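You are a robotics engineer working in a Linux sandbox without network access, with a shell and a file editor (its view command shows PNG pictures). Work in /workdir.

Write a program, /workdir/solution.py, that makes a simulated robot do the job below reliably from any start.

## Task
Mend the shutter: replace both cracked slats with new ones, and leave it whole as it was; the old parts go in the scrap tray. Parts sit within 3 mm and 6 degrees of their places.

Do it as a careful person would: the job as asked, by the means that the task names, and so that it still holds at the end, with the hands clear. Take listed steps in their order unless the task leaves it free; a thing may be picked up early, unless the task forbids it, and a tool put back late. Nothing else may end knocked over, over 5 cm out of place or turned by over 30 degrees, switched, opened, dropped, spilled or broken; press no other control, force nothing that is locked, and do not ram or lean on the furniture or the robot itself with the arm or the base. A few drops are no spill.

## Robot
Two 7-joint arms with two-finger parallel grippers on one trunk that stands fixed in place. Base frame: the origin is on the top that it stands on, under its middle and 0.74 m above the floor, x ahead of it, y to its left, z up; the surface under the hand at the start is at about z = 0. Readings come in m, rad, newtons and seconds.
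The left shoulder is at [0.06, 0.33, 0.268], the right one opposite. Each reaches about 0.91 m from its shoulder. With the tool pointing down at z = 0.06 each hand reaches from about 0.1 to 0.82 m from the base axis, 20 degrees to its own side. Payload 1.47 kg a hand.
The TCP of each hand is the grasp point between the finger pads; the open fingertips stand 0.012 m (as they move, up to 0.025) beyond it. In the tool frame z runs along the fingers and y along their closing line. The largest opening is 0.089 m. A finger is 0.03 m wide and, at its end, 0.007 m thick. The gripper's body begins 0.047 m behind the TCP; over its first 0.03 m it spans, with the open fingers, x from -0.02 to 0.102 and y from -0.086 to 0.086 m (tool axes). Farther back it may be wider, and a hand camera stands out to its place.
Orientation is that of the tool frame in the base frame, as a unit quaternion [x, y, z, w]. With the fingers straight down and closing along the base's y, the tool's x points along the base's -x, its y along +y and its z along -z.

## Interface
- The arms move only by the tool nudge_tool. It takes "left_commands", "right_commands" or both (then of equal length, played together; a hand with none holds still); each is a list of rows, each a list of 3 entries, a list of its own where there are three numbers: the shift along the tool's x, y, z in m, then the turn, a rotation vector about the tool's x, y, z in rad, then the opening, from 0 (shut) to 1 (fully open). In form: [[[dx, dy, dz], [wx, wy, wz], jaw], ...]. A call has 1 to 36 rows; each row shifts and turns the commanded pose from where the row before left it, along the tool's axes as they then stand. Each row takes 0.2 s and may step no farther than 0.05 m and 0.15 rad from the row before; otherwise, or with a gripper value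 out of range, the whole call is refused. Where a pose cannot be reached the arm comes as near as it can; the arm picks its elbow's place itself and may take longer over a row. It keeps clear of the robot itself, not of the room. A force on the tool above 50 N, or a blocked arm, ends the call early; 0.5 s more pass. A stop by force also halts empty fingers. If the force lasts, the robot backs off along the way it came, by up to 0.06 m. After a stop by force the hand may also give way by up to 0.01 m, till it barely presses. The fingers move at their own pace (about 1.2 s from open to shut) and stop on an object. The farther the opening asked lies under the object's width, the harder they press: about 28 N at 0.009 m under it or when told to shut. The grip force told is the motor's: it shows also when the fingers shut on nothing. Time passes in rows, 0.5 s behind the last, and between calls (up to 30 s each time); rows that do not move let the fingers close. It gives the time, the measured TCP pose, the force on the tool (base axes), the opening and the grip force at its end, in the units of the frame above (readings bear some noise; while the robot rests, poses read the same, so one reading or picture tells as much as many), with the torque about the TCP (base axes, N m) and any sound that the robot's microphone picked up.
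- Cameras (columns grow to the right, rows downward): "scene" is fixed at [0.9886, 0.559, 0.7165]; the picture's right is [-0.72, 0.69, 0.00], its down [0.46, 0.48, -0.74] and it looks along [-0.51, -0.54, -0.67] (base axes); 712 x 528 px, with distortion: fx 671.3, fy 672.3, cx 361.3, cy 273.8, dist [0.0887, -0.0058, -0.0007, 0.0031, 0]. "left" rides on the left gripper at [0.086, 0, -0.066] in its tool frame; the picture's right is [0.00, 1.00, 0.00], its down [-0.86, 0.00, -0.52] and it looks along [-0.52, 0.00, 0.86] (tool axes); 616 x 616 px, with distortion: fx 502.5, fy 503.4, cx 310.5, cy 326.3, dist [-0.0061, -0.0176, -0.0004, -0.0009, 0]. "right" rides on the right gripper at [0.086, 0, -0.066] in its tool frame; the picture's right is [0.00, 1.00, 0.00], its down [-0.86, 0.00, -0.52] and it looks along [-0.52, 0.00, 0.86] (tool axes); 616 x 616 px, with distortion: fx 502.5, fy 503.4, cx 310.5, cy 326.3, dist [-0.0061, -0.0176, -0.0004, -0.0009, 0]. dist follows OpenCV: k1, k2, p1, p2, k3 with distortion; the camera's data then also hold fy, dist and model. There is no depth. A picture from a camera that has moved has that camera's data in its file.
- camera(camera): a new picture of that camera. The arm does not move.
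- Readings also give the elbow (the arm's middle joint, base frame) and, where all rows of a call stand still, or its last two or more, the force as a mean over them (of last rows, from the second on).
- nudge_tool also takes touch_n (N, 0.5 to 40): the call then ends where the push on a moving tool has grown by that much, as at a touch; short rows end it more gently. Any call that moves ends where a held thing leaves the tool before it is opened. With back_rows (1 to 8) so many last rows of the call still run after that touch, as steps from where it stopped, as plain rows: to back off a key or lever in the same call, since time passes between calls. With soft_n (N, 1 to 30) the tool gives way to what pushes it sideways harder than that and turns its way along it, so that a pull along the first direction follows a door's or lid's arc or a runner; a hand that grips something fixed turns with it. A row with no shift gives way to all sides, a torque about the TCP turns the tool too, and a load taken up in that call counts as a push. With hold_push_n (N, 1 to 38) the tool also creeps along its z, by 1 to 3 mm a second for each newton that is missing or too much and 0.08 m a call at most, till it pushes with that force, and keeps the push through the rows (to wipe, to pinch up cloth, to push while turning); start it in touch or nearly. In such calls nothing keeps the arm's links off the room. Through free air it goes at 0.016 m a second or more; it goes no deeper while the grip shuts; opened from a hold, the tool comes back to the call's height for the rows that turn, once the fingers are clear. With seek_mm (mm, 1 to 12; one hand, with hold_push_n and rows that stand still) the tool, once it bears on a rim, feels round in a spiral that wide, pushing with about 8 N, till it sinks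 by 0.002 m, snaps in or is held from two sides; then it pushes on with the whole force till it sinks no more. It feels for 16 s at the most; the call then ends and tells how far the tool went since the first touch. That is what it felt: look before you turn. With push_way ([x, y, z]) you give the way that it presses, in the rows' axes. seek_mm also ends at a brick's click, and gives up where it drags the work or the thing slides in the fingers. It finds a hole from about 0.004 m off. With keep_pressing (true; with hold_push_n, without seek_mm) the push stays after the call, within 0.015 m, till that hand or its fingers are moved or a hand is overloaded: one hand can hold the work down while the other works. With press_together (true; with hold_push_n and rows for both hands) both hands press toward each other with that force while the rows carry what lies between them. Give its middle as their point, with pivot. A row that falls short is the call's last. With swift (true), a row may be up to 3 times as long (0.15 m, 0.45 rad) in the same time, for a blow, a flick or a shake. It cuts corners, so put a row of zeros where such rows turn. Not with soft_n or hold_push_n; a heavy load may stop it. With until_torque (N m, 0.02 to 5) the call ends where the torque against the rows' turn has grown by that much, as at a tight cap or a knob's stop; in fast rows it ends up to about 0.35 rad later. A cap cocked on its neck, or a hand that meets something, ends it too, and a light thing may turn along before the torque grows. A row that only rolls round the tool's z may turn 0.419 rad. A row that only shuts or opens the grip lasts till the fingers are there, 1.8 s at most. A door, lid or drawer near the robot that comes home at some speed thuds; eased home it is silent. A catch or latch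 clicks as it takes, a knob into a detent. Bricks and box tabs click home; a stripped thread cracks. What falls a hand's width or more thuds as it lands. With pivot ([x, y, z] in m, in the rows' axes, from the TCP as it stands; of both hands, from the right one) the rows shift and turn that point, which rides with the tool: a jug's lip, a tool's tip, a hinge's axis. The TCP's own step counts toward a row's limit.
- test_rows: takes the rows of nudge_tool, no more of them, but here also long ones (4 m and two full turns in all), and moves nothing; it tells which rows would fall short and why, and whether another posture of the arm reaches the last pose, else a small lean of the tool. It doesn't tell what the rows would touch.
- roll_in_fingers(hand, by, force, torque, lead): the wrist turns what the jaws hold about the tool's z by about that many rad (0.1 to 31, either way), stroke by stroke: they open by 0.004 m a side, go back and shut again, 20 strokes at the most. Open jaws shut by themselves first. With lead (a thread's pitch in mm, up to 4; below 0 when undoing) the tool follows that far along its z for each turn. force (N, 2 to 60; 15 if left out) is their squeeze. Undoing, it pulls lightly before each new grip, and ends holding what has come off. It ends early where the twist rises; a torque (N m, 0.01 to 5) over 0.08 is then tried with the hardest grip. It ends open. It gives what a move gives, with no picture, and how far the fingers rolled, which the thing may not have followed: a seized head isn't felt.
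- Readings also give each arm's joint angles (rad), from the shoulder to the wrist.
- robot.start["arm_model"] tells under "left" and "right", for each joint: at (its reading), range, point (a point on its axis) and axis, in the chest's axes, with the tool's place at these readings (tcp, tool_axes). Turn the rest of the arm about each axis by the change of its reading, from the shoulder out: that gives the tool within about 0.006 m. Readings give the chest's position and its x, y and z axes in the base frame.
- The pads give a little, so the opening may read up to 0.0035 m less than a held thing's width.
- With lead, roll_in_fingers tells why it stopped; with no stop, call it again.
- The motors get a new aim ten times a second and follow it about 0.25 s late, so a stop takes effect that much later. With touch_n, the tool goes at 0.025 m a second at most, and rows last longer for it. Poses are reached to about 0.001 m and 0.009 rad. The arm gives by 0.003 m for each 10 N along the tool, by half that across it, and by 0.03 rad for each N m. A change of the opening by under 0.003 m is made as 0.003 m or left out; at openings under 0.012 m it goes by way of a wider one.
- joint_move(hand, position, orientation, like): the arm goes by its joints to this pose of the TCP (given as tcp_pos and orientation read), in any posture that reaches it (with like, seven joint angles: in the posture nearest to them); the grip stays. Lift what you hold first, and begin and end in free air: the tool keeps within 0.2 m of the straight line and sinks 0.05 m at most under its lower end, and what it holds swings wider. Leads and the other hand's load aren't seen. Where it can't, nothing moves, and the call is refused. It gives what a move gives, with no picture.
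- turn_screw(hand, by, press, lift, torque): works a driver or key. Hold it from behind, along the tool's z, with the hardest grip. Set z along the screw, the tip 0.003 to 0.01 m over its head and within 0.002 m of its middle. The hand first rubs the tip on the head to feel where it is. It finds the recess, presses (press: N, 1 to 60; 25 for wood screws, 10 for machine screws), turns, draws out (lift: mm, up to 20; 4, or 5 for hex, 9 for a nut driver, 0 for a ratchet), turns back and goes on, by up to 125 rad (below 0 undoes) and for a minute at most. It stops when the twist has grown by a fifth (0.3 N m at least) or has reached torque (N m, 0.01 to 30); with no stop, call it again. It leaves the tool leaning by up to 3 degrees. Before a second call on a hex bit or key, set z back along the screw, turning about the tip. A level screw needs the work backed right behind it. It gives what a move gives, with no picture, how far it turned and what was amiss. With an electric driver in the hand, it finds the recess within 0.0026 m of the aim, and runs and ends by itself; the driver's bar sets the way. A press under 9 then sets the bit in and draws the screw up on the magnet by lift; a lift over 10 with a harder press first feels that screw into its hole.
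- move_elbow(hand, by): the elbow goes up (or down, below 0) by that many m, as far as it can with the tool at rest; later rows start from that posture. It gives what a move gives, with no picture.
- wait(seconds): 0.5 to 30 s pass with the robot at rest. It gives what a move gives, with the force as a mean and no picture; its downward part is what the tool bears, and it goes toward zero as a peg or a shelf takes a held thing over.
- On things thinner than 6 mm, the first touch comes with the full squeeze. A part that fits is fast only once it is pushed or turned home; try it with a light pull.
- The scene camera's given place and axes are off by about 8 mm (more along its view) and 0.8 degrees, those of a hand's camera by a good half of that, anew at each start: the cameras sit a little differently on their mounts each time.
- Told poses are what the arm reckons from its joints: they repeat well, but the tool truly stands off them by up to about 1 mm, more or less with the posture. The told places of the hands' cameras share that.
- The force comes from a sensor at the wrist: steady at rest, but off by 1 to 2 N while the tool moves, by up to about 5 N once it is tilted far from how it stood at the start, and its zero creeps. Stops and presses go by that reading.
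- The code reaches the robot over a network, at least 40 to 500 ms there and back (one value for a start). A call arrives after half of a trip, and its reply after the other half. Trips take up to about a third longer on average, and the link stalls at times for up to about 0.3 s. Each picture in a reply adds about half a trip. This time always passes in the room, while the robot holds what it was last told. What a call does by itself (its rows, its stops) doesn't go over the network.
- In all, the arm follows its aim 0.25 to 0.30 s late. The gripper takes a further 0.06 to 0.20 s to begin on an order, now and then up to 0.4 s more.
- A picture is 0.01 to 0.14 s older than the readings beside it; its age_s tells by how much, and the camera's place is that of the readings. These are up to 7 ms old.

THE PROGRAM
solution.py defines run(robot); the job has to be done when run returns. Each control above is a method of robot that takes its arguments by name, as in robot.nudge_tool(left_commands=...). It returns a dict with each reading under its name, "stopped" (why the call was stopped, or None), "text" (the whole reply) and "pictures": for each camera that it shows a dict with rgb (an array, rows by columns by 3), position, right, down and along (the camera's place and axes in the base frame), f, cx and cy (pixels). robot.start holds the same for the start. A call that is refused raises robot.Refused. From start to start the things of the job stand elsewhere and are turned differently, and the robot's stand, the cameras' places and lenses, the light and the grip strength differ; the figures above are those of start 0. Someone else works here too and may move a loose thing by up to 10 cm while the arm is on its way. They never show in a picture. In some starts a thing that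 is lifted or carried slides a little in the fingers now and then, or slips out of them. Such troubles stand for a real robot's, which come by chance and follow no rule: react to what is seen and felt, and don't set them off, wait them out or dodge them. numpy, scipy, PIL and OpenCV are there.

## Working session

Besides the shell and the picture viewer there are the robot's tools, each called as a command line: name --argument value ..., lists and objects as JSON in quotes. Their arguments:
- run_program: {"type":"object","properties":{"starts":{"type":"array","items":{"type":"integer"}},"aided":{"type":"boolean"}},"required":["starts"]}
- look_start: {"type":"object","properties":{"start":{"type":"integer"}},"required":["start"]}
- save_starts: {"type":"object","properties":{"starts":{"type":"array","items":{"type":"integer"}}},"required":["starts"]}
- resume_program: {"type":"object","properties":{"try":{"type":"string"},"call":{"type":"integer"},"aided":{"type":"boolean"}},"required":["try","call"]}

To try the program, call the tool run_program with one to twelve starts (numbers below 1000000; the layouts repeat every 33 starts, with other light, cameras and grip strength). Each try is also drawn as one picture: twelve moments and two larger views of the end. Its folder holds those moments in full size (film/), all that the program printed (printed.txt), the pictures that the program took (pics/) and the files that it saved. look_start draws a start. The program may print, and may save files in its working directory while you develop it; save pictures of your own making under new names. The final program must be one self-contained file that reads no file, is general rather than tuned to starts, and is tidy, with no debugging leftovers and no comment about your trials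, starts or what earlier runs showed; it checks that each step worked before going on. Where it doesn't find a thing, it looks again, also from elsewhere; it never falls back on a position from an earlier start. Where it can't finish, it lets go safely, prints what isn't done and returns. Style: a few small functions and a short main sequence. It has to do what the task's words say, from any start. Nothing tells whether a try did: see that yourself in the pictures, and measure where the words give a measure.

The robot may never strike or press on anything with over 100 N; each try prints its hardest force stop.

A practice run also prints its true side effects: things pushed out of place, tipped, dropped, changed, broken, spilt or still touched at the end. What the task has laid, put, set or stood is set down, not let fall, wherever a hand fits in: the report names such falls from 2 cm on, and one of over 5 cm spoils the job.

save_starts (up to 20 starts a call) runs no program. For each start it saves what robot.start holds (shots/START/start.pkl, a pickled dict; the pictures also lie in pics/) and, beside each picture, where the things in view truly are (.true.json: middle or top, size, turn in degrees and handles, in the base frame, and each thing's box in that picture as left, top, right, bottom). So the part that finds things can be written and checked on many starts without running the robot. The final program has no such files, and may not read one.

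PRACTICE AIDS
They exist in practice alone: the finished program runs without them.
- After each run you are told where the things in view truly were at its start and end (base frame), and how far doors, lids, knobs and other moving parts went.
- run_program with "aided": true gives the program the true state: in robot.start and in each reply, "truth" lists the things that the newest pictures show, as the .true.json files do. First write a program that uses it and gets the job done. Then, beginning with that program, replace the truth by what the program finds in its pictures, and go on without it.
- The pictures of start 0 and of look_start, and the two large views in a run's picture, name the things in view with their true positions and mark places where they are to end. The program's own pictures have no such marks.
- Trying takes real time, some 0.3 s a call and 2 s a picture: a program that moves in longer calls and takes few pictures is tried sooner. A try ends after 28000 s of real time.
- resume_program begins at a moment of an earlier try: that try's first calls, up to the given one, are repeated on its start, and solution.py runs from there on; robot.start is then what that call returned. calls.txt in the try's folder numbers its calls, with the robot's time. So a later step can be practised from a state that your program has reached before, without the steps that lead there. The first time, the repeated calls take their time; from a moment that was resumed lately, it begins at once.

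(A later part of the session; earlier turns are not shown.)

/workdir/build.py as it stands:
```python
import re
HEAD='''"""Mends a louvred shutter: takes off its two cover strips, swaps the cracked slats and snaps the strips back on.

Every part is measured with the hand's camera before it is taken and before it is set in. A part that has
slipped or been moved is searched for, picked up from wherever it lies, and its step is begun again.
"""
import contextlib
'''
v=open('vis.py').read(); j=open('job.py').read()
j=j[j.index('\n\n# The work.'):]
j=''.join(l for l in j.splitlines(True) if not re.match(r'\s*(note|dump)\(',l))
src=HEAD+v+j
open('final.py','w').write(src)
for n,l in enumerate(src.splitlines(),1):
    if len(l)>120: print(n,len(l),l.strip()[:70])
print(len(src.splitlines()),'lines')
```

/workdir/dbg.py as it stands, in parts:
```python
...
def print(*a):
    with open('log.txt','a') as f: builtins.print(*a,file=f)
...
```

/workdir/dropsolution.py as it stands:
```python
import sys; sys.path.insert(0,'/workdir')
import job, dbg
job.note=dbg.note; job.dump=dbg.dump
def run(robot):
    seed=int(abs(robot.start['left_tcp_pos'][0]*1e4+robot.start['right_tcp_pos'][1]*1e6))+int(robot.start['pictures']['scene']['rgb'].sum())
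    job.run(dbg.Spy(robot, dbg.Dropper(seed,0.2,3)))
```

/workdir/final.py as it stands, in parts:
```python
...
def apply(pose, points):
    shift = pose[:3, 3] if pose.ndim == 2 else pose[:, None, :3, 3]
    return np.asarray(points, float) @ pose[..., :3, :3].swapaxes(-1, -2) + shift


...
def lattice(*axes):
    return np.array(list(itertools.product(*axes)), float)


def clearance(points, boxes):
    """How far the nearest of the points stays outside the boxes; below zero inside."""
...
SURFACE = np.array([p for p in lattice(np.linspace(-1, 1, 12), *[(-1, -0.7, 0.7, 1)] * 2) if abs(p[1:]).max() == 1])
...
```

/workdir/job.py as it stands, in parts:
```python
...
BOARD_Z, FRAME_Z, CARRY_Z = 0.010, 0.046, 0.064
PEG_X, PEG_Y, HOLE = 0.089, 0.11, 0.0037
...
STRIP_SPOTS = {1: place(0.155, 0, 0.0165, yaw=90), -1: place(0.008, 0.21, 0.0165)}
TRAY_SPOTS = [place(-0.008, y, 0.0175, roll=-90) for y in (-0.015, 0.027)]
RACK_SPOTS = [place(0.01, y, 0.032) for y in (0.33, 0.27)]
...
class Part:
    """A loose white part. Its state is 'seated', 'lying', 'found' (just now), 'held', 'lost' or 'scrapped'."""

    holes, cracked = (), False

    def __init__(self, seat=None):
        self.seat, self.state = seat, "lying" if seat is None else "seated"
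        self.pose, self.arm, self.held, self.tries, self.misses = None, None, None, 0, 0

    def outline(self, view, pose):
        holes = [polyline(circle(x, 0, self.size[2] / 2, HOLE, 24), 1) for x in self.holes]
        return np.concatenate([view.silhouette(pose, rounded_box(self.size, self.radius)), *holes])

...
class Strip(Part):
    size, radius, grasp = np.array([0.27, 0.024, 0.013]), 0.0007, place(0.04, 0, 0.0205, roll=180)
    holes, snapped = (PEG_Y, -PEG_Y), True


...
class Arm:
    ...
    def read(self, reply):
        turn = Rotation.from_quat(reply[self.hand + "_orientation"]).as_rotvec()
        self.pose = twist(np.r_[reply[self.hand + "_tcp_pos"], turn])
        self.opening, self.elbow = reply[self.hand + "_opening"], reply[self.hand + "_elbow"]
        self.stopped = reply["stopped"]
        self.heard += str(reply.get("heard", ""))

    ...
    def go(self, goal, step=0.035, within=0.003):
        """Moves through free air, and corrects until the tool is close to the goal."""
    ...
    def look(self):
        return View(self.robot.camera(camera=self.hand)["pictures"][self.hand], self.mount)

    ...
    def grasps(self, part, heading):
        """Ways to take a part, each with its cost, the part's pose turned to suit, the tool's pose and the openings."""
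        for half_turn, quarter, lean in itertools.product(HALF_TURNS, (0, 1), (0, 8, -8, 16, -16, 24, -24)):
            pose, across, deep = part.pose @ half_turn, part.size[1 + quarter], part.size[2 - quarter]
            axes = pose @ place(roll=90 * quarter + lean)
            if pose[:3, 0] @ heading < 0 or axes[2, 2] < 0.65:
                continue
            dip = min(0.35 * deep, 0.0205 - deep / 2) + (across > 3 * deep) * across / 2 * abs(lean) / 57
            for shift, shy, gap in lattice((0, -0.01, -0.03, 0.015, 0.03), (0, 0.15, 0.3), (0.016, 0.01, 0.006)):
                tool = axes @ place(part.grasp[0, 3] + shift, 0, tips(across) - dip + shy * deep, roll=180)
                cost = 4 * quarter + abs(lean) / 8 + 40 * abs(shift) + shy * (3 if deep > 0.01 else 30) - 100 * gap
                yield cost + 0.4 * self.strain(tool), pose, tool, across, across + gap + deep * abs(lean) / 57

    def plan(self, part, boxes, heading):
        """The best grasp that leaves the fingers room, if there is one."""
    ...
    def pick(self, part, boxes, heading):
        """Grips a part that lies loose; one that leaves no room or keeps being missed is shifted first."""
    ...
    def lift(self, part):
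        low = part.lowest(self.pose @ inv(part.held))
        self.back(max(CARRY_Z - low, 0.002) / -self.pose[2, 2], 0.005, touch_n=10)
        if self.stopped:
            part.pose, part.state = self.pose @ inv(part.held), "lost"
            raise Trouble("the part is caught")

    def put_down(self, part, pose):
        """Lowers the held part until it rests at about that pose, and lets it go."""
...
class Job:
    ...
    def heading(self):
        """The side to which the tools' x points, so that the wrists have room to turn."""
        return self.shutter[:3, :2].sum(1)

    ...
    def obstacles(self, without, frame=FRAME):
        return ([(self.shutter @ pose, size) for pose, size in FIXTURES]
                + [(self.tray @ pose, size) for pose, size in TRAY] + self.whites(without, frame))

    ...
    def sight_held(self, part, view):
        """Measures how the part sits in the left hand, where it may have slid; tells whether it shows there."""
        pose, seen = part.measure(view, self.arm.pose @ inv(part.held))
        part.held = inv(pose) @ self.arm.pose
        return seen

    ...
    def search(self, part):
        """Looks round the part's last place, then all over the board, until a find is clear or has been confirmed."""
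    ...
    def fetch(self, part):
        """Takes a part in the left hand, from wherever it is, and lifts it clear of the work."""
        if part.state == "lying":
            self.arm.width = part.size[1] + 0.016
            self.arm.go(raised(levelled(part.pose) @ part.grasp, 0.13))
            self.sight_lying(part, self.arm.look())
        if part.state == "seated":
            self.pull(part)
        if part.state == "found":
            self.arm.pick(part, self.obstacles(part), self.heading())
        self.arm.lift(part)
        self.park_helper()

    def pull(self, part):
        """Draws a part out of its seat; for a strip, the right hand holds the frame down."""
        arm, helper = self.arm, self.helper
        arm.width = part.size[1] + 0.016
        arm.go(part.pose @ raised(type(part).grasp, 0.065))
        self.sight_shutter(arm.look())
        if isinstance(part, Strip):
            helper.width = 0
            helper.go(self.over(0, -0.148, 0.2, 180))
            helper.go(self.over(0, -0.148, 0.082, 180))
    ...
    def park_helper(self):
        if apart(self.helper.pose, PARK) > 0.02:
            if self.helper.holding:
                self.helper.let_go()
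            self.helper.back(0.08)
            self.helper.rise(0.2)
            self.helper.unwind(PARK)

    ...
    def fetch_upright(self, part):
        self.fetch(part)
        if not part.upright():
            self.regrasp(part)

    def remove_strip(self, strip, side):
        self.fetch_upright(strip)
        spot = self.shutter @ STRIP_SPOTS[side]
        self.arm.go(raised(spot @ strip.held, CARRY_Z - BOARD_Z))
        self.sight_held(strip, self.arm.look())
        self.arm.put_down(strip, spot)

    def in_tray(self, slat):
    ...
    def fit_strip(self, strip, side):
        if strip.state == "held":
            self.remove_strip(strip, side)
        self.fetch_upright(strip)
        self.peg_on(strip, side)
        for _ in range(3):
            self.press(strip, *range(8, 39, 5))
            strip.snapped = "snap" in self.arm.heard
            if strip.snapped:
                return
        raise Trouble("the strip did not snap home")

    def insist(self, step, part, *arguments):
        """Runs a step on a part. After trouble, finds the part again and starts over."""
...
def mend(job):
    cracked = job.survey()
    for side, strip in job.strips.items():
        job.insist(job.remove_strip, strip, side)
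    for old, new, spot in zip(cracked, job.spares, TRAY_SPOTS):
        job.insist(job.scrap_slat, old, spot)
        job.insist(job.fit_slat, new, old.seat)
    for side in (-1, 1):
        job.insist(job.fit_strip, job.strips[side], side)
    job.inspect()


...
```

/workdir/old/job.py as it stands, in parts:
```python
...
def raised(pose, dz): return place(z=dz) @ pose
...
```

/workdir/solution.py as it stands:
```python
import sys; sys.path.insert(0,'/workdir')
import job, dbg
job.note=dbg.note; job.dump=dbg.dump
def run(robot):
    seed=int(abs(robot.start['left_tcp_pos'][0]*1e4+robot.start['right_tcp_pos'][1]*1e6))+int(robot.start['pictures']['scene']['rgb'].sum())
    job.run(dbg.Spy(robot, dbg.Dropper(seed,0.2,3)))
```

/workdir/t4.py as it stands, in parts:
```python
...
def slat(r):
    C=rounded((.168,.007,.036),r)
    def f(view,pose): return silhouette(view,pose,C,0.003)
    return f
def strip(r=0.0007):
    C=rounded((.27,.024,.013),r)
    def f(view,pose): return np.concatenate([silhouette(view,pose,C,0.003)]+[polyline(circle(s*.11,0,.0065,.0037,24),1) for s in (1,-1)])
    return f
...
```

run_program --starts '[135,136,137,138,139,140,142,149,153,154,158,159]' --aided true

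```text
start 135: the program ran to its end; ended at 308 s after 192 calls; force stops 0; side effects: none; picture: runs/028_start135/film.png
truly, at the start (base frame, m): shutter slat middle [0.485, -0.09, 0.03], turned 90.0 degrees; shutter slat middle [0.485, -0.05, 0.03], turned 90.0 degrees; shutter slat middle [0.495, 0.28, 0.032], turned -174.0 degrees; shutter slat middle [0.495, 0.34, 0.032], turned -174.0 degrees; shutter slat middle [0.485, 0.07, 0.03], turned 90.0 degrees; shutter slat middle [0.485, 0.11, 0.03], turned 90.0 degrees; cover strip middle [0.574, 0.01, 0.053], turned 90.0 degrees; cover strip middle [0.396, 0.01, 0.053], turned 90.0 degrees; cracked slat middle [0.485, -0.01, 0.03], turned 90.0 degrees; cracked slat middle [0.485, 0.03, 0.03], turned 90.0 degrees; scrap tray top [0.495, -0.3, 0.014], turned 90.0 degrees; shutter frame middle [0.483, 0.01, 0.033], turned 90.0 degrees; shutter leaflet middle [0.211, 0.037, 0.133], turned 88.0 degrees; shutter work board middle [0.505, 0.01, 0.014], turned 90.0 degrees; scrap tray middle [0.495, -0.3, 0.023], turned 90.0 degrees
truly, at the end (base frame, m): shutter slat middle [0.486, -0.091, 0.029], turned 90.0 degrees; shutter slat middle [0.486, -0.051, 0.029], turned 90.0 degrees; shutter slat middle [0.487, 0.029, 0.029], turned 90.0 degrees; shutter slat middle [0.486, -0.011, 0.029], turned 90.0 degrees; shutter slat middle [0.486, 0.069, 0.029], turned 90.0 degrees; shutter slat middle [0.486, 0.109, 0.029], turned 90.0 degrees; cover strip middle [0.575, 0.009, 0.053], turned 90.0 degrees; cover strip middle [0.397, 0.009, 0.053], turned 90.0 degrees; cracked slat middle [0.486, -0.323, 0.018], turned 90.0 degrees; cracked slat middle [0.486, -0.277, 0.018], turned 89.0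 degrees; scrap tray top [0.496, -0.301, 0.014], turned 90.0 degrees; shutter frame middle [0.484, 0.009, 0.033], turned 90.0 degrees; shutter work board middle [0.505, 0.01, 0.014], turned 90.0 degrees; shutter leaflet middle [0.211, 0.037, 0.133], turned 88.0 degrees; scrap tray middle [0.496, -0.301, 0.023], turned 90.0 degrees
Done: both cracked slats are replaced and lie in the scrap tray, and the cover strips are back on.

start 136: the program ran to its end; ended at 372 s after 207 calls; force stops 0; side effects: none; picture: runs/028_start136/film.png
truly, at the start (base frame, m): shutter slat middle [0.485, -0.09, 0.03], turned 90.0 degrees; shutter slat middle [0.485, -0.05, 0.03], turned 90.0 degrees; shutter slat middle [0.495, 0.28, 0.032], turned -174.0 degrees; shutter slat middle [0.495, 0.34, 0.032], turned -174.0 degrees; shutter slat middle [0.485, 0.07, 0.03], turned 90.0 degrees; shutter slat middle [0.485, 0.11, 0.03], turned 90.0 degrees; cover strip middle [0.574, 0.01, 0.053], turned 90.0 degrees; cover strip middle [0.396, 0.01, 0.053], turned 90.0 degrees; cracked slat middle [0.485, -0.01, 0.03], turned 90.0 degrees; cracked slat middle [0.485, 0.03, 0.03], turned 90.0 degrees; scrap tray top [0.495, -0.3, 0.014], turned 90.0 degrees; shutter frame middle [0.483, 0.01, 0.033], turned 90.0 degrees; scrap tray middle [0.495, -0.3, 0.023], turned 90.0 degrees; shutter work board middle [0.505, 0.01, 0.014], turned 90.0 degrees; shutter leaflet middle [0.189, 0.014, 0.133], turned 84.0 degrees
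truly, at the end (base frame, m): shutter slat middle [0.486, -0.09, 0.029], turned 90.0 degrees; shutter slat middle [0.486, -0.05, 0.029], turned 90.0 degrees; shutter slat middle [0.487, 0.03, 0.029], turned 90.0 degrees; shutter slat middle [0.487, -0.01, 0.029], turned 90.0 degrees; shutter slat middle [0.486, 0.07, 0.029], turned 90.0 degrees; shutter slat middle [0.486, 0.11, 0.029], turned 90.0 degrees; cover strip middle [0.575, 0.01, 0.053], turned 90.0 degrees; cover strip middle [0.397, 0.01, 0.053], turned 90.0 degrees; cracked slat middle [0.515, -0.263, 0.018], turned -89.0 degrees; cracked slat middle [0.486, -0.278, 0.025], turned 91.0 degrees; scrap tray top [0.496, -0.3, 0.014], turned 90.0 degrees; shutter frame middle [0.484, 0.01, 0.033], turned 90.0 degrees; shutter work board middle [0.506, 0.01, 0.014], turned 90.0 degrees; scrap tray middle [0.496, -0.3, 0.023], turned 90.0 degrees; shutter leaflet middle [0.189, 0.014, 0.133], turned 84.0 degrees
Trouble in scrap_slat: the part slipped out of the fingers.
Done: both cracked slats are replaced and lie in the scrap tray, and the cover strips are back on.

start 137: the program ran to its end; ended at 525 s after 300 calls; force stops 0; side effects: none; picture: runs/028_start137/film.png
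truly, at the start (base frame, m): shutter slat middle [0.485, -0.04, 0.03], turned 90.0 degrees; shutter slat middle [0.485, 0.0, 0.03], turned 90.0 degrees; shutter slat middle [0.495, 0.33, 0.032], turned -174.0 degrees; shutter slat middle [0.495, 0.39, 0.032], turned -174.0 degrees; shutter slat middle [0.485, 0.12, 0.03], turned 90.0 degrees; shutter slat middle [0.485, 0.16, 0.03], turned 90.0 degrees; cover strip middle [0.574, 0.06, 0.053], turned 90.0 degrees; cover strip middle [0.396, 0.06, 0.053], turned 90.0 degrees; cracked slat middle [0.485, 0.04, 0.03], turned 90.0 degrees; cracked slat middle [0.485, 0.08, 0.03], turned 90.0 degrees; scrap tray top [0.495, -0.25, 0.014], turned 90.0 degrees; shutter frame middle [0.483, 0.06, 0.033], turned 90.0 degrees; shutter work board middle [0.505, 0.06, 0.014], turned 90.0 degrees; shutter leaflet middle [0.195, 0.045, 0.133], turned 86.0 degrees; scrap tray middle [0.495, -0.25, 0.023], turned 90.0 degrees
truly, at the end (base frame, m): shutter slat middle [0.486, -0.04, 0.029], turned 90.0 degrees; shutter slat middle [0.486, 0.0, 0.029], turned 90.0 degrees; shutter slat middle [0.486, 0.08, 0.029], turned 90.0 degrees; shutter slat middle [0.487, 0.04, 0.029], turned 90.0 degrees; shutter slat middle [0.486, 0.12, 0.029], turned 90.0 degrees; shutter slat middle [0.486, 0.16, 0.029], turned 90.0 degrees; cover strip middle [0.575, 0.06, 0.053], turned 90.0 degrees; cover strip middle [0.397, 0.06, 0.053], turned 90.0 degrees; cracked slat middle [0.484, -0.275, 0.018], turned 90.0 degrees; cracked slat middle [0.487, -0.226, 0.018], turned 89.0 degrees; scrap tray top [0.496, -0.251, 0.014], turned 90.0 degrees; shutter frame middle [0.484, 0.06, 0.033], turned 90.0 degrees; shutter work board middle [0.505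, 0.06, 0.014], turned 90.0 degrees; shutter leaflet middle [0.195, 0.045, 0.133], turned 86.0 degrees; scrap tray middle [0.496, -0.251, 0.023], turned 90.0 degrees
Trouble in remove_strip: the part slipped out of the fingers.
Trouble in fit_slat: the part slipped out of the fingers.
Trouble in fit_slat: the fingers have no room round the part.
Trouble in fit_slat: the part slipped out of the fingers.
Done: both cracked slats are replaced and lie in the scrap tray, and the cover strips are back on.

start 138: the program ran to its end; ended at 529 s after 259 calls; force stops 0; side effects: none; picture: runs/028_start138/film.png
truly, at the start (base frame, m): shutter slat middle [0.485, -0.04, 0.03], turned 90.0 degrees; shutter slat middle [0.485, 0.0, 0.03], turned 90.0 degrees; shutter slat middle [0.495, 0.33, 0.032], turned -174.0 degrees; shutter slat middle [0.495, 0.39, 0.032], turned -174.0 degrees; shutter slat middle [0.485, 0.12, 0.03], turned 90.0 degrees; shutter slat middle [0.485, 0.16, 0.03], turned 90.0 degrees; cover strip middle [0.574, 0.06, 0.053], turned 90.0 degrees; cover strip middle [0.396, 0.06, 0.053], turned 90.0 degrees; cracked slat middle [0.485, 0.04, 0.03], turned 90.0 degrees; cracked slat middle [0.485, 0.08, 0.03], turned 90.0 degrees; scrap tray top [0.495, -0.25, 0.014], turned 90.0 degrees; shutter leaflet middle [0.229, -0.023, 0.133], turned 90.0 degrees; shutter frame middle [0.483, 0.06, 0.033], turned 90.0 degrees; scrap tray middle [0.495, -0.25, 0.023], turned 90.0 degrees; shutter work board middle [0.505, 0.06, 0.014], turned 90.0 degrees
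truly, at the end (base frame, m): shutter slat middle [0.485, -0.041, 0.029], turned 90.0 degrees; shutter slat middle [0.486, -0.001, 0.029], turned 90.0 degrees; shutter slat middle [0.485, 0.079, 0.029], turned 90.0 degrees; shutter slat middle [0.485, 0.039, 0.029], turned 90.0 degrees; shutter slat middle [0.486, 0.119, 0.029], turned 90.0 degrees; shutter slat middle [0.486, 0.159, 0.029], turned 90.0 degrees; cover strip middle [0.575, 0.059, 0.053], turned 90.0 degrees; cover strip middle [0.397, 0.059, 0.053], turned 90.0 degrees; cracked slat middle [0.486, -0.274, 0.018], turned 90.0 degrees; cracked slat middle [0.484, -0.227, 0.018], turned 90.0 degrees; scrap tray top [0.496, -0.251, 0.014], turned 90.0 degrees; shutter frame middle [0.483, 0.059, 0.033], turned 90.0 degrees; shutter work board middle [0.505, 0.06, 0.014], turned 90.0 degrees; shutter leaflet middle [0.229, -0.023, 0.133], turned 90.0 degrees; scrap tray middle [0.496, -0.251, 0.023], turned 90.0 degrees
Trouble in fit_slat: the part slipped out of the fingers.
Trouble in fit_slat: the part is caught.
Done: both cracked slats are replaced and lie in the scrap tray, and the cover strips are back on.

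start 139: the program ran to its end; ended at 396 s after 227 calls; force stops 0; side effects: none; picture: runs/028_start139/film.png
truly, at the start (base frame, m): shutter slat middle [0.485, -0.04, 0.03], turned 90.0 degrees; shutter slat middle [0.485, 0.0, 0.03], turned 90.0 degrees; shutter slat middle [0.495, 0.33, 0.032], turned -174.0 degrees; shutter slat middle [0.495, 0.39, 0.032], turned -174.0 degrees; shutter slat middle [0.485, 0.12, 0.03], turned 90.0 degrees; shutter slat middle [0.485, 0.16, 0.03], turned 90.0 degrees; cover strip middle [0.574, 0.06, 0.053], turned 90.0 degrees; cover strip middle [0.396, 0.06, 0.053], turned 90.0 degrees; cracked slat middle [0.485, 0.04, 0.03], turned 90.0 degrees; cracked slat middle [0.485, 0.08, 0.03], turned 90.0 degrees; scrap tray top [0.495, -0.25, 0.014], turned 90.0 degrees; shutter leaflet middle [0.216, 0.054, 0.133], turned 87.0 degrees; shutter frame middle [0.482, 0.06, 0.033], turned 90.0 degrees; shutter work board middle [0.505, 0.06, 0.014], turned 90.0 degrees; scrap tray middle [0.495, -0.25, 0.023], turned 90.0 degrees
truly, at the end (base frame, m): shutter slat middle [0.486, -0.04, 0.029], turned 90.0 degrees; shutter slat middle [0.486, 0.0, 0.029], turned 90.0 degrees; shutter slat middle [0.487, 0.08, 0.029], turned 90.0 degrees; shutter slat middle [0.487, 0.04, 0.029], turned 90.0 degrees; shutter slat middle [0.486, 0.12, 0.029], turned 90.0 degrees; shutter slat middle [0.486, 0.16, 0.029], turned 90.0 degrees; cover strip middle [0.575, 0.06, 0.053], turned 90.0 degrees; cover strip middle [0.397, 0.06, 0.053], turned 90.0 degrees; cracked slat middle [0.485, -0.272, 0.018], turned 88.0 degrees; cracked slat middle [0.487, -0.224, 0.018], turned 90.0 degrees; scrap tray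 top [0.495, -0.25, 0.014], turned 90.0 degrees; shutter frame middle [0.484, 0.06, 0.033], turned 90.0 degrees; shutter work board middle [0.505, 0.06, 0.014], turned 90.0 degrees; shutter leaflet middle [0.216, 0.054, 0.133], turned 87.0 degrees; scrap tray middle [0.495, -0.25, 0.023], turned 90.0 degrees
Trouble in remove_strip: the part slipped out of the fingers.
Trouble in scrap_slat: the part slipped out of the fingers.
Done: both cracked slats are replaced and lie in the scrap tray, and the cover strips are back on.

start 140: the program ran to its end; ended at 592 s after 370 calls; force stops 0; side effects: none; picture: runs/028_start140/film.png
truly, at the start (base frame, m): shutter slat middle [0.485, -0.04, 0.03], turned 90.0 degrees; shutter slat middle [0.485, 0.0, 0.03], turned 90.0 degrees; shutter slat middle [0.495, 0.33, 0.032], turned -174.0 degrees; shutter slat middle [0.495, 0.39, 0.032], turned -174.0 degrees; shutter slat middle [0.485, 0.12, 0.03], turned 90.0 degrees; shutter slat middle [0.485, 0.16, 0.03], turned 90.0 degrees; cover strip middle [0.574, 0.06, 0.053], turned 90.0 degrees; cover strip middle [0.396, 0.06, 0.053], turned 90.0 degrees; cracked slat middle [0.485, 0.04, 0.03], turned 90.0 degrees; cracked slat middle [0.485, 0.08, 0.03], turned 90.0 degrees; scrap tray top [0.495, -0.25, 0.014], turned 90.0 degrees; shutter leaflet middle [0.22, -0.042, 0.133], turned 89.0 degrees; shutter frame middle [0.483, 0.06, 0.033], turned 90.0 degrees; scrap tray middle [0.495, -0.25, 0.023], turned 90.0 degrees; shutter work board middle [0.505, 0.06, 0.014], turned 90.0 degrees
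truly, at the end (base frame, m): shutter slat middle [0.486, -0.041, 0.029], turned 90.0 degrees; shutter slat middle [0.486, -0.001, 0.029], turned 90.0 degrees; shutter slat middle [0.486, 0.079, 0.029], turned 90.0 degrees; shutter slat middle [0.486, 0.039, 0.029], turned 90.0 degrees; shutter slat middle [0.486, 0.119, 0.029], turned 90.0 degrees; shutter slat middle [0.486, 0.159, 0.029], turned 90.0 degrees; cover strip middle [0.575, 0.06, 0.053], turned 90.0 degrees; cover strip middle [0.397, 0.06, 0.053], turned 90.0 degrees; cracked slat middle [0.48, -0.284, 0.018], turned -90.0 degrees; cracked slat middle [0.484, -0.229, 0.018], turned 90.0 degrees; scrap tray top [0.496, -0.251, 0.014], turned 90.0 degrees; shutter frame middle [0.484, 0.06, 0.033], turned 90.0 degrees; shutter work board middle [0.505, 0.06, 0.014], turned 90.0 degrees; shutter leaflet middle [0.22, -0.042, 0.133], turned 89.0 degrees; scrap tray middle [0.496, -0.251, 0.023], turned 90.0 degrees
Trouble in scrap_slat: the part slipped out of the fingers.
Trouble in fit_slat: the part slipped out of the fingers.
Trouble in fit_slat: the fingers missed the part.
Trouble in scrap_slat: the part slipped out of the fingers.
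Trouble in fit_strip: the strip does not go on its pegs.
Done: both cracked slats are replaced and lie in the scrap tray, and the cover strips are back on.

start 142: the program ran to its end; ended at 503 s after 256 calls; force stops 0; side effects: none; picture: runs/028_start142/film.png
truly, at the start (base frame, m): shutter slat middle [0.485, 0.06, 0.03], turned 90.0 degrees; shutter slat middle [0.485, 0.1, 0.03], turned 90.0 degrees; shutter slat middle [0.495, 0.43, 0.032], turned -174.0 degrees; shutter slat middle [0.495, 0.49, 0.032], turned -174.0 degrees; shutter slat middle [0.485, 0.22, 0.03], turned 90.0 degrees; shutter slat middle [0.485, 0.26, 0.03], turned 90.0 degrees; cover strip middle [0.574, 0.16, 0.053], turned 90.0 degrees; cover strip middle [0.396, 0.16, 0.053], turned 90.0 degrees; cracked slat middle [0.485, 0.14, 0.03], turned 90.0 degrees; cracked slat middle [0.485, 0.18, 0.03], turned 90.0 degrees; scrap tray top [0.495, -0.15, 0.014], turned 90.0 degrees; shutter leaflet middle [0.203, 0.052, 0.133], turned 85.0 degrees; scrap tray middle [0.495, -0.15, 0.023], turned 90.0 degrees; shutter frame middle [0.483, 0.16, 0.033], turned 90.0 degrees; shutter work board middle [0.505, 0.16, 0.014], turned 90.0 degrees
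truly, at the end (base frame, m): shutter slat middle [0.486, 0.059, 0.029], turned 90.0 degrees; shutter slat middle [0.486, 0.099, 0.029], turned 90.0 degrees; shutter slat middle [0.485, 0.179, 0.029], turned 90.0 degrees; shutter slat middle [0.486, 0.139, 0.029], turned 90.0 degrees; shutter slat middle [0.486, 0.219, 0.029], turned 90.0 degrees; shutter slat middle [0.486, 0.259, 0.029], turned 90.0 degrees; cover strip middle [0.575, 0.159, 0.053], turned 90.0 degrees; cover strip middle [0.397, 0.159, 0.053], turned 90.0 degrees; cracked slat middle [0.487, -0.167, 0.018], turned -90.0 degrees; cracked slat middle [0.486, -0.127, 0.018], turned 90.0 degrees; scrap tray top [0.496, -0.151, 0.014], turned 90.0 degrees; shutter frame middle [0.484, 0.159, 0.033], turned 90.0 degrees; shutter work board middle [0.506, 0.16, 0.014], turned 90.0 degrees; shutter leaflet middle [0.203, 0.052, 0.133], turned 85.0 degrees; scrap tray middle [0.496, -0.151, 0.023], turned 90.0 degrees
Trouble in remove_strip: the part slipped out of the fingers.
Trouble in scrap_slat: the part slipped out of the fingers.
Trouble in scrap_slat: the fingers have no room round the part.
Done: both cracked slats are replaced and lie in the scrap tray, and the cover strips are back on.

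start 149: the program ran to its end; ended at 308 s after 190 calls; force stops 0; side effects: none; picture: runs/028_start149/film.png
truly, at the start (base frame, m): shutter slat middle [0.386, -0.018, 0.03], turned 45.0 degrees; shutter slat middle [0.414, 0.01, 0.03], turned 45.0 degrees; shutter slat middle [0.654, 0.237, 0.032], turned 141.0 degrees; shutter slat middle [0.697, 0.279, 0.032], turned 141.0 degrees; shutter slat middle [0.499, 0.095, 0.029], turned 45.0 degrees; shutter slat middle [0.527, 0.124, 0.029], turned 45.0 degrees; cover strip middle [0.52, -0.01, 0.053], turned 45.0 degrees; cover strip middle [0.394, 0.116, 0.053], turned 45.0 degrees; cracked slat middle [0.442, 0.039, 0.029], turned 45.0 degrees; cracked slat middle [0.47, 0.067, 0.029], turned 45.0 degrees; scrap tray top [0.244, -0.173, 0.014], turned 45.0 degrees; shutter frame middle [0.455, 0.054, 0.033], turned 45.0 degrees; shutter leaflet middle [0.335, 0.432, 0.076], turned 61.0 degrees; shutter work board middle [0.47, 0.039, 0.014], turned 45.0 degrees; scrap tray middle [0.244, -0.173, 0.023], turned 45.0 degrees
truly, at the end (base frame, m): shutter slat middle [0.386, -0.017, 0.029], turned 45.0 degrees; shutter slat middle [0.414, 0.011, 0.029], turned 45.0 degrees; shutter slat middle [0.471, 0.067, 0.029], turned 45.0 degrees; shutter slat middle [0.443, 0.039, 0.029], turned 45.0 degrees; shutter slat middle [0.499, 0.096, 0.029], turned 45.0 degrees; shutter slat middle [0.527, 0.124, 0.029], turned 45.0 degrees; cover strip middle [0.52, -0.01, 0.053], turned 45.0 degrees; cover strip middle [0.395, 0.116, 0.053], turned 45.0 degrees; cracked slat middle [0.219, -0.184, 0.018], turned 44.0 degrees; cracked slat middle [0.252, -0.151, 0.018], turned 44.0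 degrees; scrap tray top [0.245, -0.175, 0.014], turned 45.0 degrees; shutter frame middle [0.456, 0.055, 0.033], turned 45.0 degrees; shutter work board middle [0.471, 0.039, 0.014], turned 45.0 degrees; scrap tray middle [0.245, -0.175, 0.023], turned 45.0 degrees; shutter leaflet middle [0.335, 0.432, 0.076], turned 61.0 degrees
Done: both cracked slats are replaced and lie in the scrap tray, and the cover strips are back on.

start 153: the program ran to its end; ended at 404 s after 233 calls; force stops 0; side effects: none; picture: runs/028_start153/film.png
truly, at the start (base frame, m): shutter slat middle [0.385, -0.088, 0.029], turned 45.0 degrees; shutter slat middle [0.414, -0.06, 0.029], turned 45.0 degrees; shutter slat middle [0.654, 0.166, 0.032], turned 141.0 degrees; shutter slat middle [0.697, 0.209, 0.032], turned 141.0 degrees; shutter slat middle [0.499, 0.025, 0.029], turned 45.0 degrees; shutter slat middle [0.527, 0.054, 0.03], turned 45.0 degrees; cover strip middle [0.519, -0.08, 0.053], turned 45.0 degrees; cover strip middle [0.393, 0.045, 0.053], turned 45.0 degrees; cracked slat middle [0.442, -0.032, 0.029], turned 45.0 degrees; cracked slat middle [0.47, -0.003, 0.029], turned 45.0 degrees; scrap tray top [0.244, -0.244, 0.014], turned 45.0 degrees; shutter frame middle [0.455, -0.016, 0.033], turned 45.0 degrees; scrap tray middle [0.244, -0.244, 0.023], turned 45.0 degrees; shutter work board middle [0.47, -0.032, 0.014], turned 45.0 degrees
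truly, at the end (base frame, m): shutter slat middle [0.387, -0.089, 0.029], turned 45.0 degrees; shutter slat middle [0.415, -0.061, 0.029], turned 45.0 degrees; shutter slat middle [0.472, -0.004, 0.029], turned 45.0 degrees; shutter slat middle [0.443, -0.032, 0.029], turned 45.0 degrees; shutter slat middle [0.5, 0.024, 0.029], turned 45.0 degrees; shutter slat middle [0.528, 0.053, 0.029], turned 45.0 degrees; cover strip middle [0.52, -0.081, 0.053], turned 45.0 degrees; cover strip middle [0.395, 0.045, 0.053], turned 45.0 degrees; cracked slat middle [0.222, -0.252, 0.018], turned 44.0 degrees; cracked slat middle [0.253, -0.221, 0.018], turned 45.0 degrees; scrap tray top [0.245, -0.245, 0.014], turned 45.0 degrees; shutter frame middle [0.456, -0.016, 0.033], turned 45.0 degrees; shutter work board middle [0.471, -0.032, 0.014], turned 45.0 degrees; scrap tray middle [0.245, -0.245, 0.023], turned 45.0 degrees
Trouble in fit_strip: the part slipped out of the fingers.
Done: both cracked slats are replaced and lie in the scrap tray, and the cover strips are back on.

start 154: the program ran to its end; ended at 856 s after 377 calls; force stops 0; side effects: none; picture: runs/028_start154/film.png
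truly, at the start (base frame, m): shutter slat middle [0.385, -0.018, 0.03], turned 45.0 degrees; shutter slat middle [0.414, 0.011, 0.03], turned 45.0 degrees; shutter slat middle [0.654, 0.237, 0.032], turned 141.0 degrees; shutter slat middle [0.697, 0.279, 0.032], turned 141.0 degrees; shutter slat middle [0.499, 0.096, 0.03], turned 45.0 degrees; shutter slat middle [0.527, 0.124, 0.03], turned 45.0 degrees; cover strip middle [0.519, -0.01, 0.053], turned 45.0 degrees; cover strip middle [0.393, 0.116, 0.053], turned 45.0 degrees; cracked slat middle [0.442, 0.039, 0.03], turned 45.0 degrees; cracked slat middle [0.47, 0.067, 0.03], turned 45.0 degrees; scrap tray top [0.244, -0.173, 0.014], turned 45.0 degrees; shutter leaflet middle [0.232, 0.25, 0.133], turned 50.0 degrees; shutter frame middle [0.454, 0.055, 0.033], turned 45.0 degrees; shutter work board middle [0.47, 0.039, 0.014], turned 45.0 degrees
truly, at the end (base frame, m): shutter slat middle [0.386, -0.017, 0.029], turned 45.0 degrees; shutter slat middle [0.414, 0.011, 0.029], turned 45.0 degrees; shutter slat middle [0.654, 0.237, 0.032], turned 144.0 degrees; shutter slat middle [0.631, 0.209, 0.023], turned 45.0 degrees; shutter slat middle [0.499, 0.096, 0.029], turned 45.0 degrees; shutter slat middle [0.527, 0.124, 0.029], turned 45.0 degrees; cover strip middle [0.566, -0.057, 0.017], turned 45.0 degrees; cover strip middle [0.608, 0.193, 0.017], turned -45.0 degrees; cracked slat middle [0.227, -0.176, 0.018], turned -135.0 degrees; cracked slat middle [0.471, 0.068, 0.029], turned 45.0 degrees; scrap tray top [0.244, -0.173, 0.014], turned 45.0 degrees; shutter frame middle [0.455, 0.055, 0.033], turned 45.0 degrees; shutter work board middle [0.47, 0.039, 0.014], turned 45.0 degrees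; shutter leaflet middle [0.232, 0.25, 0.133], turned 50.0 degrees
Trouble in scrap_slat: the part slipped out of the fingers.
Trouble in scrap_slat: the fingers have no room round the part.
Trouble in scrap_slat: the fingers have no room round the part.
Trouble in scrap_slat: the fingers missed the part.
Trouble in scrap_slat: the fingers have no room round the part.
Trouble in fit_slat: the part slipped out of the fingers.
Trouble in fit_slat: the fingers have no room round the part.
Trouble in fit_slat: the fingers have no room round the part.
Trouble in fit_slat: the fingers have no room round the part.
Trouble in fit_slat: the fingers have no room round the part.
Trouble in fit_slat: the fingers have no room round the part.
Trouble in fit_slat: the fingers have no room round the part.
Trouble in fit_slat: the fingers have no room round the part.
Trouble in fit_slat: the fingers have no room round the part.
Trouble in fit_slat: the fingers have no room round the part.
Trouble in fit_slat: the fingers have no room round the part.
Trouble in fit_slat: the fingers have no room round the part.
Not done: 1 old slats to scrap, 2 new slats to fit, 2 cover strips to snap on; fit_slat keeps failing.

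start 158: the program ran to its end; ended at 1091 s after 447 calls; force stops 0; side effects: none; picture: runs/028_start158/film.png
truly, at the start (base frame, m): shutter slat middle [0.385, -0.018, 0.03], turned 45.0 degrees; shutter slat middle [0.414, 0.011, 0.03], turned 45.0 degrees; shutter slat middle [0.654, 0.237, 0.032], turned 141.0 degrees; shutter slat middle [0.696, 0.279, 0.032], turned 141.0 degrees; shutter slat middle [0.499, 0.096, 0.03], turned 45.0 degrees; shutter slat middle [0.527, 0.124, 0.03], turned 45.0 degrees; cover strip middle [0.519, -0.01, 0.053], turned 45.0 degrees; cover strip middle [0.393, 0.116, 0.053], turned 45.0 degrees; cracked slat middle [0.442, 0.039, 0.03], turned 45.0 degrees; cracked slat middle [0.47, 0.067, 0.03], turned 45.0 degrees; scrap tray top [0.244, -0.173, 0.014], turned 45.0 degrees; shutter leaflet middle [0.276, 0.296, 0.133], turned 44.0 degrees; shutter frame middle [0.454, 0.055, 0.033], turned 45.0 degrees; shutter work board middle [0.47, 0.039, 0.014], turned 45.0 degrees
truly, at the end (base frame, m): shutter slat middle [0.385, -0.017, 0.029], turned 45.0 degrees; shutter slat middle [0.414, 0.011, 0.029], turned 45.0 degrees; shutter slat middle [0.654, 0.237, 0.032], turned 144.0 degrees; shutter slat middle [0.608, 0.188, 0.014], turned -135.0 degrees; shutter slat middle [0.499, 0.096, 0.029], turned 45.0 degrees; shutter slat middle [0.527, 0.125, 0.029], turned 45.0 degrees; cover strip middle [0.566, -0.056, 0.017], turned 45.0 degrees; cover strip middle [0.628, 0.211, 0.017], turned -45.0 degrees; cracked slat middle [0.218, -0.183, 0.018], turned 44.0 degrees; cracked slat middle [0.47, 0.068, 0.029], turned 45.0 degrees; scrap tray top [0.245, -0.174, 0.014], turned 45.0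 degrees; shutter frame middle [0.455, 0.056, 0.033], turned 45.0 degrees; shutter work board middle [0.47, 0.039, 0.014], turned 45.0 degrees; shutter leaflet middle [0.282, 0.291, 0.133], turned 46.0 degrees
Trouble in fit_slat: the part slipped out of the fingers.
Trouble in fit_slat: the fingers have no room round the part.
Trouble in fit_slat: the fingers have no room round the part.
Trouble in fit_slat: the fingers missed the part.
Trouble in fit_slat: the fingers have no room round the part.
Trouble in fit_slat: the fingers have no room round the part.
Trouble in fit_slat: the fingers missed the part.
Trouble in fit_slat: the fingers have no room round the part.
Trouble in fit_slat: the fingers have no room round the part.
Trouble in fit_slat: the fingers have no room round the part.
Trouble in fit_slat: the fingers missed the part.
Trouble in fit_slat: the fingers have no room round the part.
Not done: 1 old slats to scrap, 2 new slats to fit, 2 cover strips to snap on; fit_slat keeps failing.

start 159: the program ran to its end; ended at 530 s after 306 calls; force stops 0; side effects: none; picture: runs/028_start159/film.png
truly, at the start (base frame, m): shutter slat middle [0.385, -0.018, 0.03], turned 45.0 degrees; shutter slat middle [0.414, 0.011, 0.03], turned 45.0 degrees; shutter slat middle [0.654, 0.237, 0.032], turned 141.0 degrees; shutter slat middle [0.697, 0.279, 0.032], turned 141.0 degrees; shutter slat middle [0.499, 0.096, 0.03], turned 45.0 degrees; shutter slat middle [0.527, 0.124, 0.03], turned 45.0 degrees; cover strip middle [0.519, -0.01, 0.053], turned 45.0 degrees; cover strip middle [0.393, 0.116, 0.053], turned 45.0 degrees; cracked slat middle [0.442, 0.039, 0.03], turned 45.0 degrees; cracked slat middle [0.47, 0.067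, 0.03], turned 45.0 degrees; scrap tray top [0.244, -0.173, 0.014], turned 45.0 degrees; shutter leaflet middle [0.292, 0.313, 0.133], turned 41.0 degrees; shutter frame middle [0.454, 0.055, 0.033], turned 45.0 degrees; shutter work board middle [0.47, 0.039, 0.014], turned 45.0 degrees; scrap tray middle [0.244, -0.173, 0.023], turned 45.0 degrees
truly, at the end (base frame, m): shutter slat middle [0.386, -0.018, 0.029], turned 45.0 degrees; shutter slat middle [0.415, 0.01, 0.029], turned 45.0 degrees; shutter slat middle [0.471, 0.067, 0.029], turned 45.0 degrees; shutter slat middle [0.443, 0.038, 0.029], turned 45.0 degrees; shutter slat middle [0.5, 0.095, 0.029], turned 45.0 degrees; shutter slat middle [0.528, 0.123, 0.029], turned 45.0 degrees; cover strip middle [0.52, -0.01, 0.053], turned 45.0 degrees; cover strip middle [0.394, 0.116, 0.053], turned 45.0 degrees; cracked slat middle [0.227, -0.179, 0.018], turned 45.0 degrees; cracked slat middle [0.253, -0.149, 0.018], turned 45.0 degrees; scrap tray top [0.244, -0.173, 0.014], turned 45.0 degrees; shutter frame middle [0.456, 0.055, 0.033], turned 45.0 degrees; shutter work board middle [0.471, 0.039, 0.014], turned 45.0 degrees; scrap tray middle [0.244, -0.173, 0.023], turned 45.0 degrees; shutter leaflet middle [0.298, 0.307, 0.133], turned 43.0 degrees
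Trouble in scrap_slat: the part slipped out of the fingers.
Trouble in fit_slat: the part slipped out of the fingers.
Trouble in fit_strip: the part slipped out of the fingers.
Trouble in fit_strip: the part slipped out of the fingers.
Done: both cracked slats are replaced and lie in the scrap tray, and the cover strips are back on.
```

```bash
cd /workdir && ./ev '028_start154' 150 | tail -42 | head -24; ./ev '028_start158' 150 | head -20; ./ev '028_start140' 200 | tail -12; ./ev '028_start138' 200; grep -h "regrasp>grip" runs/028*/log.txt | cut -c1-140
```

```text
 # scan [0.6309 0.2129 0.0253] ypr=[-45.08 -40.67 -0.05] 1.093
 # plan left 12
 # drag [0. 0.016 0. ]
 # TROUBLE the fingers have no room round the part
 # scan [0.6314 0.2128 0.0255] ypr=[-44.96 -41.05 -0.04] 1.149
 # plan left 12
 # drag [0. 0.016 0. ]
 # TROUBLE the fingers have no room round the part
 TRUE cover strip [0.609,0.193,0.016] yaw -45.0 tilt 0 
 # scan [0.6321 0.2119 0.0256] ypr=[-45.09 -41.17 -0.1 ] 1.057
 # drag [0. 0.012 0. ]
 # TROUBLE the fingers have no room round the part
 TRUE shutter slat [0.63,0.211,0.024] yaw 45.0 tilt 38 
 # scan [0.6319 0.2119 0.0257] ypr=[134.89 39.98 -179.96] 1.080
 # plan left 12
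 # drag [0. 0.012 0. ]
 # TROUBLE the fingers have no room round the part
 # scan [0.6319 0.2117 0.0255] ypr=[134.93 40.32 -179.96] 1.073
 # plan left 12
 # drag [0. 0.012 0. ]
 # TROUBLE the fingers have no room round the part
 # scan [0.6321 0.2113 0.026 ] ypr=[-45.1 -38.54 -0.07] 1.035
 # plan left 12
 # drag [0. 0.012 0. ]
== 028_start158
 TRUE scrap tray [0.244,-0.173,0.023] yaw 45.0 tilt 0 [0.01,0.035]
 DROP fit_slat>slot_in>line_up>go 4 of 9
 slip
 TRUE shutter leaflet [0.278,0.294,0.133] yaw 45.0 tilt 0 [0.0,0.265]
 TRUE shutter slat [0.589,0.182,0.023] yaw -135.0 tilt 138 
 # scan [0.606 0.1867 0.0244] ypr=[138.55 81.84 176.87] 0.390
 # scan [0.5939 0.1804 0.0339] ypr=[-44.93 43.36 0.29] 0.613
 # plan left 12
 # drag [0. -0.024 0. ]
 # TROUBLE the fingers have no room round the part
 TRUE cover strip [0.62,0.205,0.016] yaw -44.0 tilt 0 
 # scan [0.5887 0.182 0.0271] ypr=[-45.73 29.96 -0.76] 0.539
 # scan [0.5886 0.182 0.0265] ypr=[-43.91 33.33 -0.52] 0.552
 # plan left 12
 # drag [0. -0.028 0. ]
 # TROUBLE the fingers have no room round the part
 TRUE cover strip [0.627,0.212,0.017] yaw -45.0 tilt 0 
 # scan [0.6205 0.2113 0.0238] ypr=[-44.86 82.13 -0.39] 0.773
 # scan [0.6083 0.1875 0.0242] ypr=[135.7 83.48 178.98] 0.826
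 DROP scrap_slat>sight_tray>go 0 of 9
 slip
 TRUE cracked slat [0.488,0.066,0.05] yaw -80.0 tilt 180 
 # scan [0.49 0.0664 0.0501] ypr=[8.22 86.49 1.64] 1.020
 # plan left 2.400 [-0. 20. 22. 90. -0. 0.] 0.052
197 r t=376 scrap_slat>regrasp>grip>jaws p=[0.4878,-0.0181,0.1562] f=[1.2,0.3,-0.3] o=0.0073 
 # plan left -1.600 [0. 0. 0.1 -0. 0. 0. ] 0.023
 # plan left -1.600 [0. 0. 1.5 -0. -0. 0. ] 0.040
in(-0.2 0.3 7.8) in(-0.6 -0.2 7.8) in(0.2 0.1 8.4) in(0.1 0.2 8.1) in(-0.5 -0.5 9.2) # TROUBLE the strip does not go on its pegs
 # plan left -1.600 [0. 0. 1.5 -0. 0. 0. ] 0.040
Trouble in fit_strip: the strip does not go on its pegs.
Done: both cracked slats are replaced and lie in the scrap tray, and the cover strips are back on.
== 028_start138
 # plan left -1.600 [0. 0. 0.1 -0. 0. -0. ] 0.023
 DROP fit_slat>slot_in>line_up>go 4 of 9
 slip
 TRUE shutter slat [0.485,0.21,0.05] yaw -90.0 tilt 180 
 # scan [0.4854 0.21 0.0497] ypr=[-178.18 86.34 178.69] 0.490
 # scan [0.4865 0.2102 0.0494] ypr=[18.64 -88.55 18.15] 0.489
 # plan left 2.400 [0. 20. 22. 90. -0. 0.] 0.052
 # TROUBLE the part is caught
 TRUE shutter slat [0.485,0.202,0.05] yaw -90.0 tilt 180 
 # scan [0.4852 0.2019 0.0494] ypr=[-167.38 -88.69 -167.23] 0.498
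 # scan [0.4839 0.2023 0.0487] ypr=[0.71 89.59 -1.05] 0.534
 # plan left 2.400 [-0. 20. 22. 90. -0. 0.] 0.052
133 r t=301 fit_slat>regrasp>grip>jaws p=[0.4847,-0.0179,0.1536] f=[0.8,0.7,-0.2] o=0.0072 
 # plan left -1.600 [0. 0. 1.5 -0. 0. 0. ] 0.040
 # plan left -1.600 [0. 0. 1.5 -0. 0. 0. ] 0.040
Trouble in fit_slat: the part is caught.
Done: both cracked slats are replaced and lie in the scrap tray, and the cover strips are back on.
143 r t=272 fit_slat>fetch_upright>regrasp>grip>jaws p=[0.4858, -0.0139, 0.158] f=[0.3, 0.2, -0.3] o=0.0068  
133 r t=301 fit_slat>fetch_upright>regrasp>grip>jaws p=[0.4847, -0.0179, 0.1536] f=[0.8, 0.7, -0.2] o=0.0072  
137 r t=266 fit_slat>fetch_upright>regrasp>grip>jaws p=[0.4873, -0.004, 0.1537] f=[0.5, 0.1, -0.1] o=0.0073  
197 r t=376 scrap_slat>fetch_upright>regrasp>grip>jaws p=[0.4878, -0.0181, 0.1562] f=[1.2, 0.3, -0.3] o=0.0073  
129 r t=256 fit_slat>fetch_upright>regrasp>grip>jaws p=[0.4596, -0.0243, 0.1548] f=[1.4, 0.3, 2.0] o=0.007  
```

```bash
cd /workdir && python - <<'E'
s=open('job.py').read()
def rep(a,b):
    global s
    assert s.count(a)==1,(a,s.count(a))
    s=s.replace(a,b)
rep('''TRAY_SPOTS =''','''STACK_SPOT = raised(STRIP_SPOTS[1], 0.013)
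TRAY_SPOTS =''')
rep('''            for shift, shy, gap in lattice((0, -0.01, -0.03, 0.015, 0.03), (0, 0.15, 0.3), (0.016, 0.01, 0.006)):
''','''            for shift, shy, gap in lattice(part.shifts, (0, 0.15, 0.3), (0.016, 0.01, 0.006)):
''')
rep('''    holes, cracked = (), False
''','''    holes, cracked, shifts = (), False, (0, -0.01, -0.03, 0.015, 0.03)
''')
rep('''    holes, snapped = (PEG_Y, -PEG_Y), True
''','''    holes, snapped, shifts = (PEG_Y, -PEG_Y), True, Part.shifts + (0.07, 0.085, -0.155)
''')
rep('''        if part.state == "found":
            self.arm.pick(part, self.obstacles(part), self.heading())
        self.arm.lift(part)
        self.park_helper()
''','''        if part.state == "found":
            if part in self.spares:
                self.make_room(part, self.strips[-1])
            self.arm.pick(part, self.obstacles(part), self.heading())
        self.arm.lift(part)
        self.park_helper()

    def make_room(self, slat, strip):
        """Lays the strip on the other one if it hems in a slat that has fallen beside it."""
        gap = clearance(apply(slat.pose, SURFACE * slat.size / 2), [(strip.pose, strip.size)])
        if gap < 0.02 and (slat.misses > 1 or not self.arm.plan(slat, self.obstacles(slat), self.heading())):
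            self.insist(self.remove_strip, strip, STACK_SPOT)
            self.search(slat)
''')
rep('''    def remove_strip(self, strip, side):
        self.fetch_upright(strip)
        spot = self.shutter @ STRIP_SPOTS[side]
        self.arm.go(raised(spot @ strip.held, CARRY_Z - BOARD_Z))
        self.sight_held(strip, self.arm.look())
        self.arm.put_down(strip, spot)
''','''    def remove_strip(self, strip, spot):
        self.fetch_upright(strip)
        self.arm.go(raised(self.shutter @ spot @ strip.held, CARRY_Z - BOARD_Z))
        self.sight_held(strip, self.arm.look())
        self.arm.put_down(strip, self.shutter @ spot)
''')
rep('''            self.remove_strip(strip, side)
''','''            self.remove_strip(strip, STRIP_SPOTS[side])
''')
rep('''        job.insist(job.remove_strip, strip, side)
''','''        job.insist(job.remove_strip, strip, STRIP_SPOTS[side])
''')
open('job.py','w').write(s)
E
cat >> dbg.py <<'E'
class GapDropper:
    """Test rig: lets go of a new slat over the gap between the rack and the frame."""
    def __init__(s,seed): s.g=np.random.default_rng(seed); s.skip=int(s.g.integers(2)); s.done=False; s.seen=0
    def __call__(s,spy,where,kw):
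        rows=kw.get('left_commands')
        if s.done or not where.endswith('slot_in>line_up>go') or not rows: return
        c=[k for k in spy.known if k['name']=='shutter frame'][0]['centre']
        d=np.linalg.norm(np.subtract(spy.last['left_tcp_pos'],c)[:2])
        if d<0.24: return
        if s.skip: s.skip-=1; return
        s.done=True
        from scipy.spatial.transform import Rotation
        R=Rotation.from_quat(spy.last['left_orientation']).as_matrix()
        way=np.r_[np.subtract(c,spy.last['left_tcp_pos'])[:2],0]/d*(d-s.g.uniform(0.195,0.25))
        w=(spy.last['left_opening']+0.012)/0.089
        print('    DROP gap',d,d-np.linalg.norm(way))
        spy.r.nudge_tool(left_commands=[[(R.T@way/5).tolist(),[0,0,0],0]]*5)
        spy.r.nudge_tool(left_commands=[[[0,0,0],[0,0,0],w]])
        spy.r.nudge_tool(left_commands=[[[0,0,-0.03],[0,0,0],w]])
        r=dict(spy.r.nudge_tool(left_commands=[[[0,0,0],[0,0,0],0]])); r['stopped']='the held thing left the tool'
        return r
E
sed 's/dbg.Dropper(seed,0.2,3)/dbg.GapDropper(seed)/' dropsolution.py > gapsolution.py; python build.py; cp gapsolution.py solution.py
```

```text
1130 lines
```

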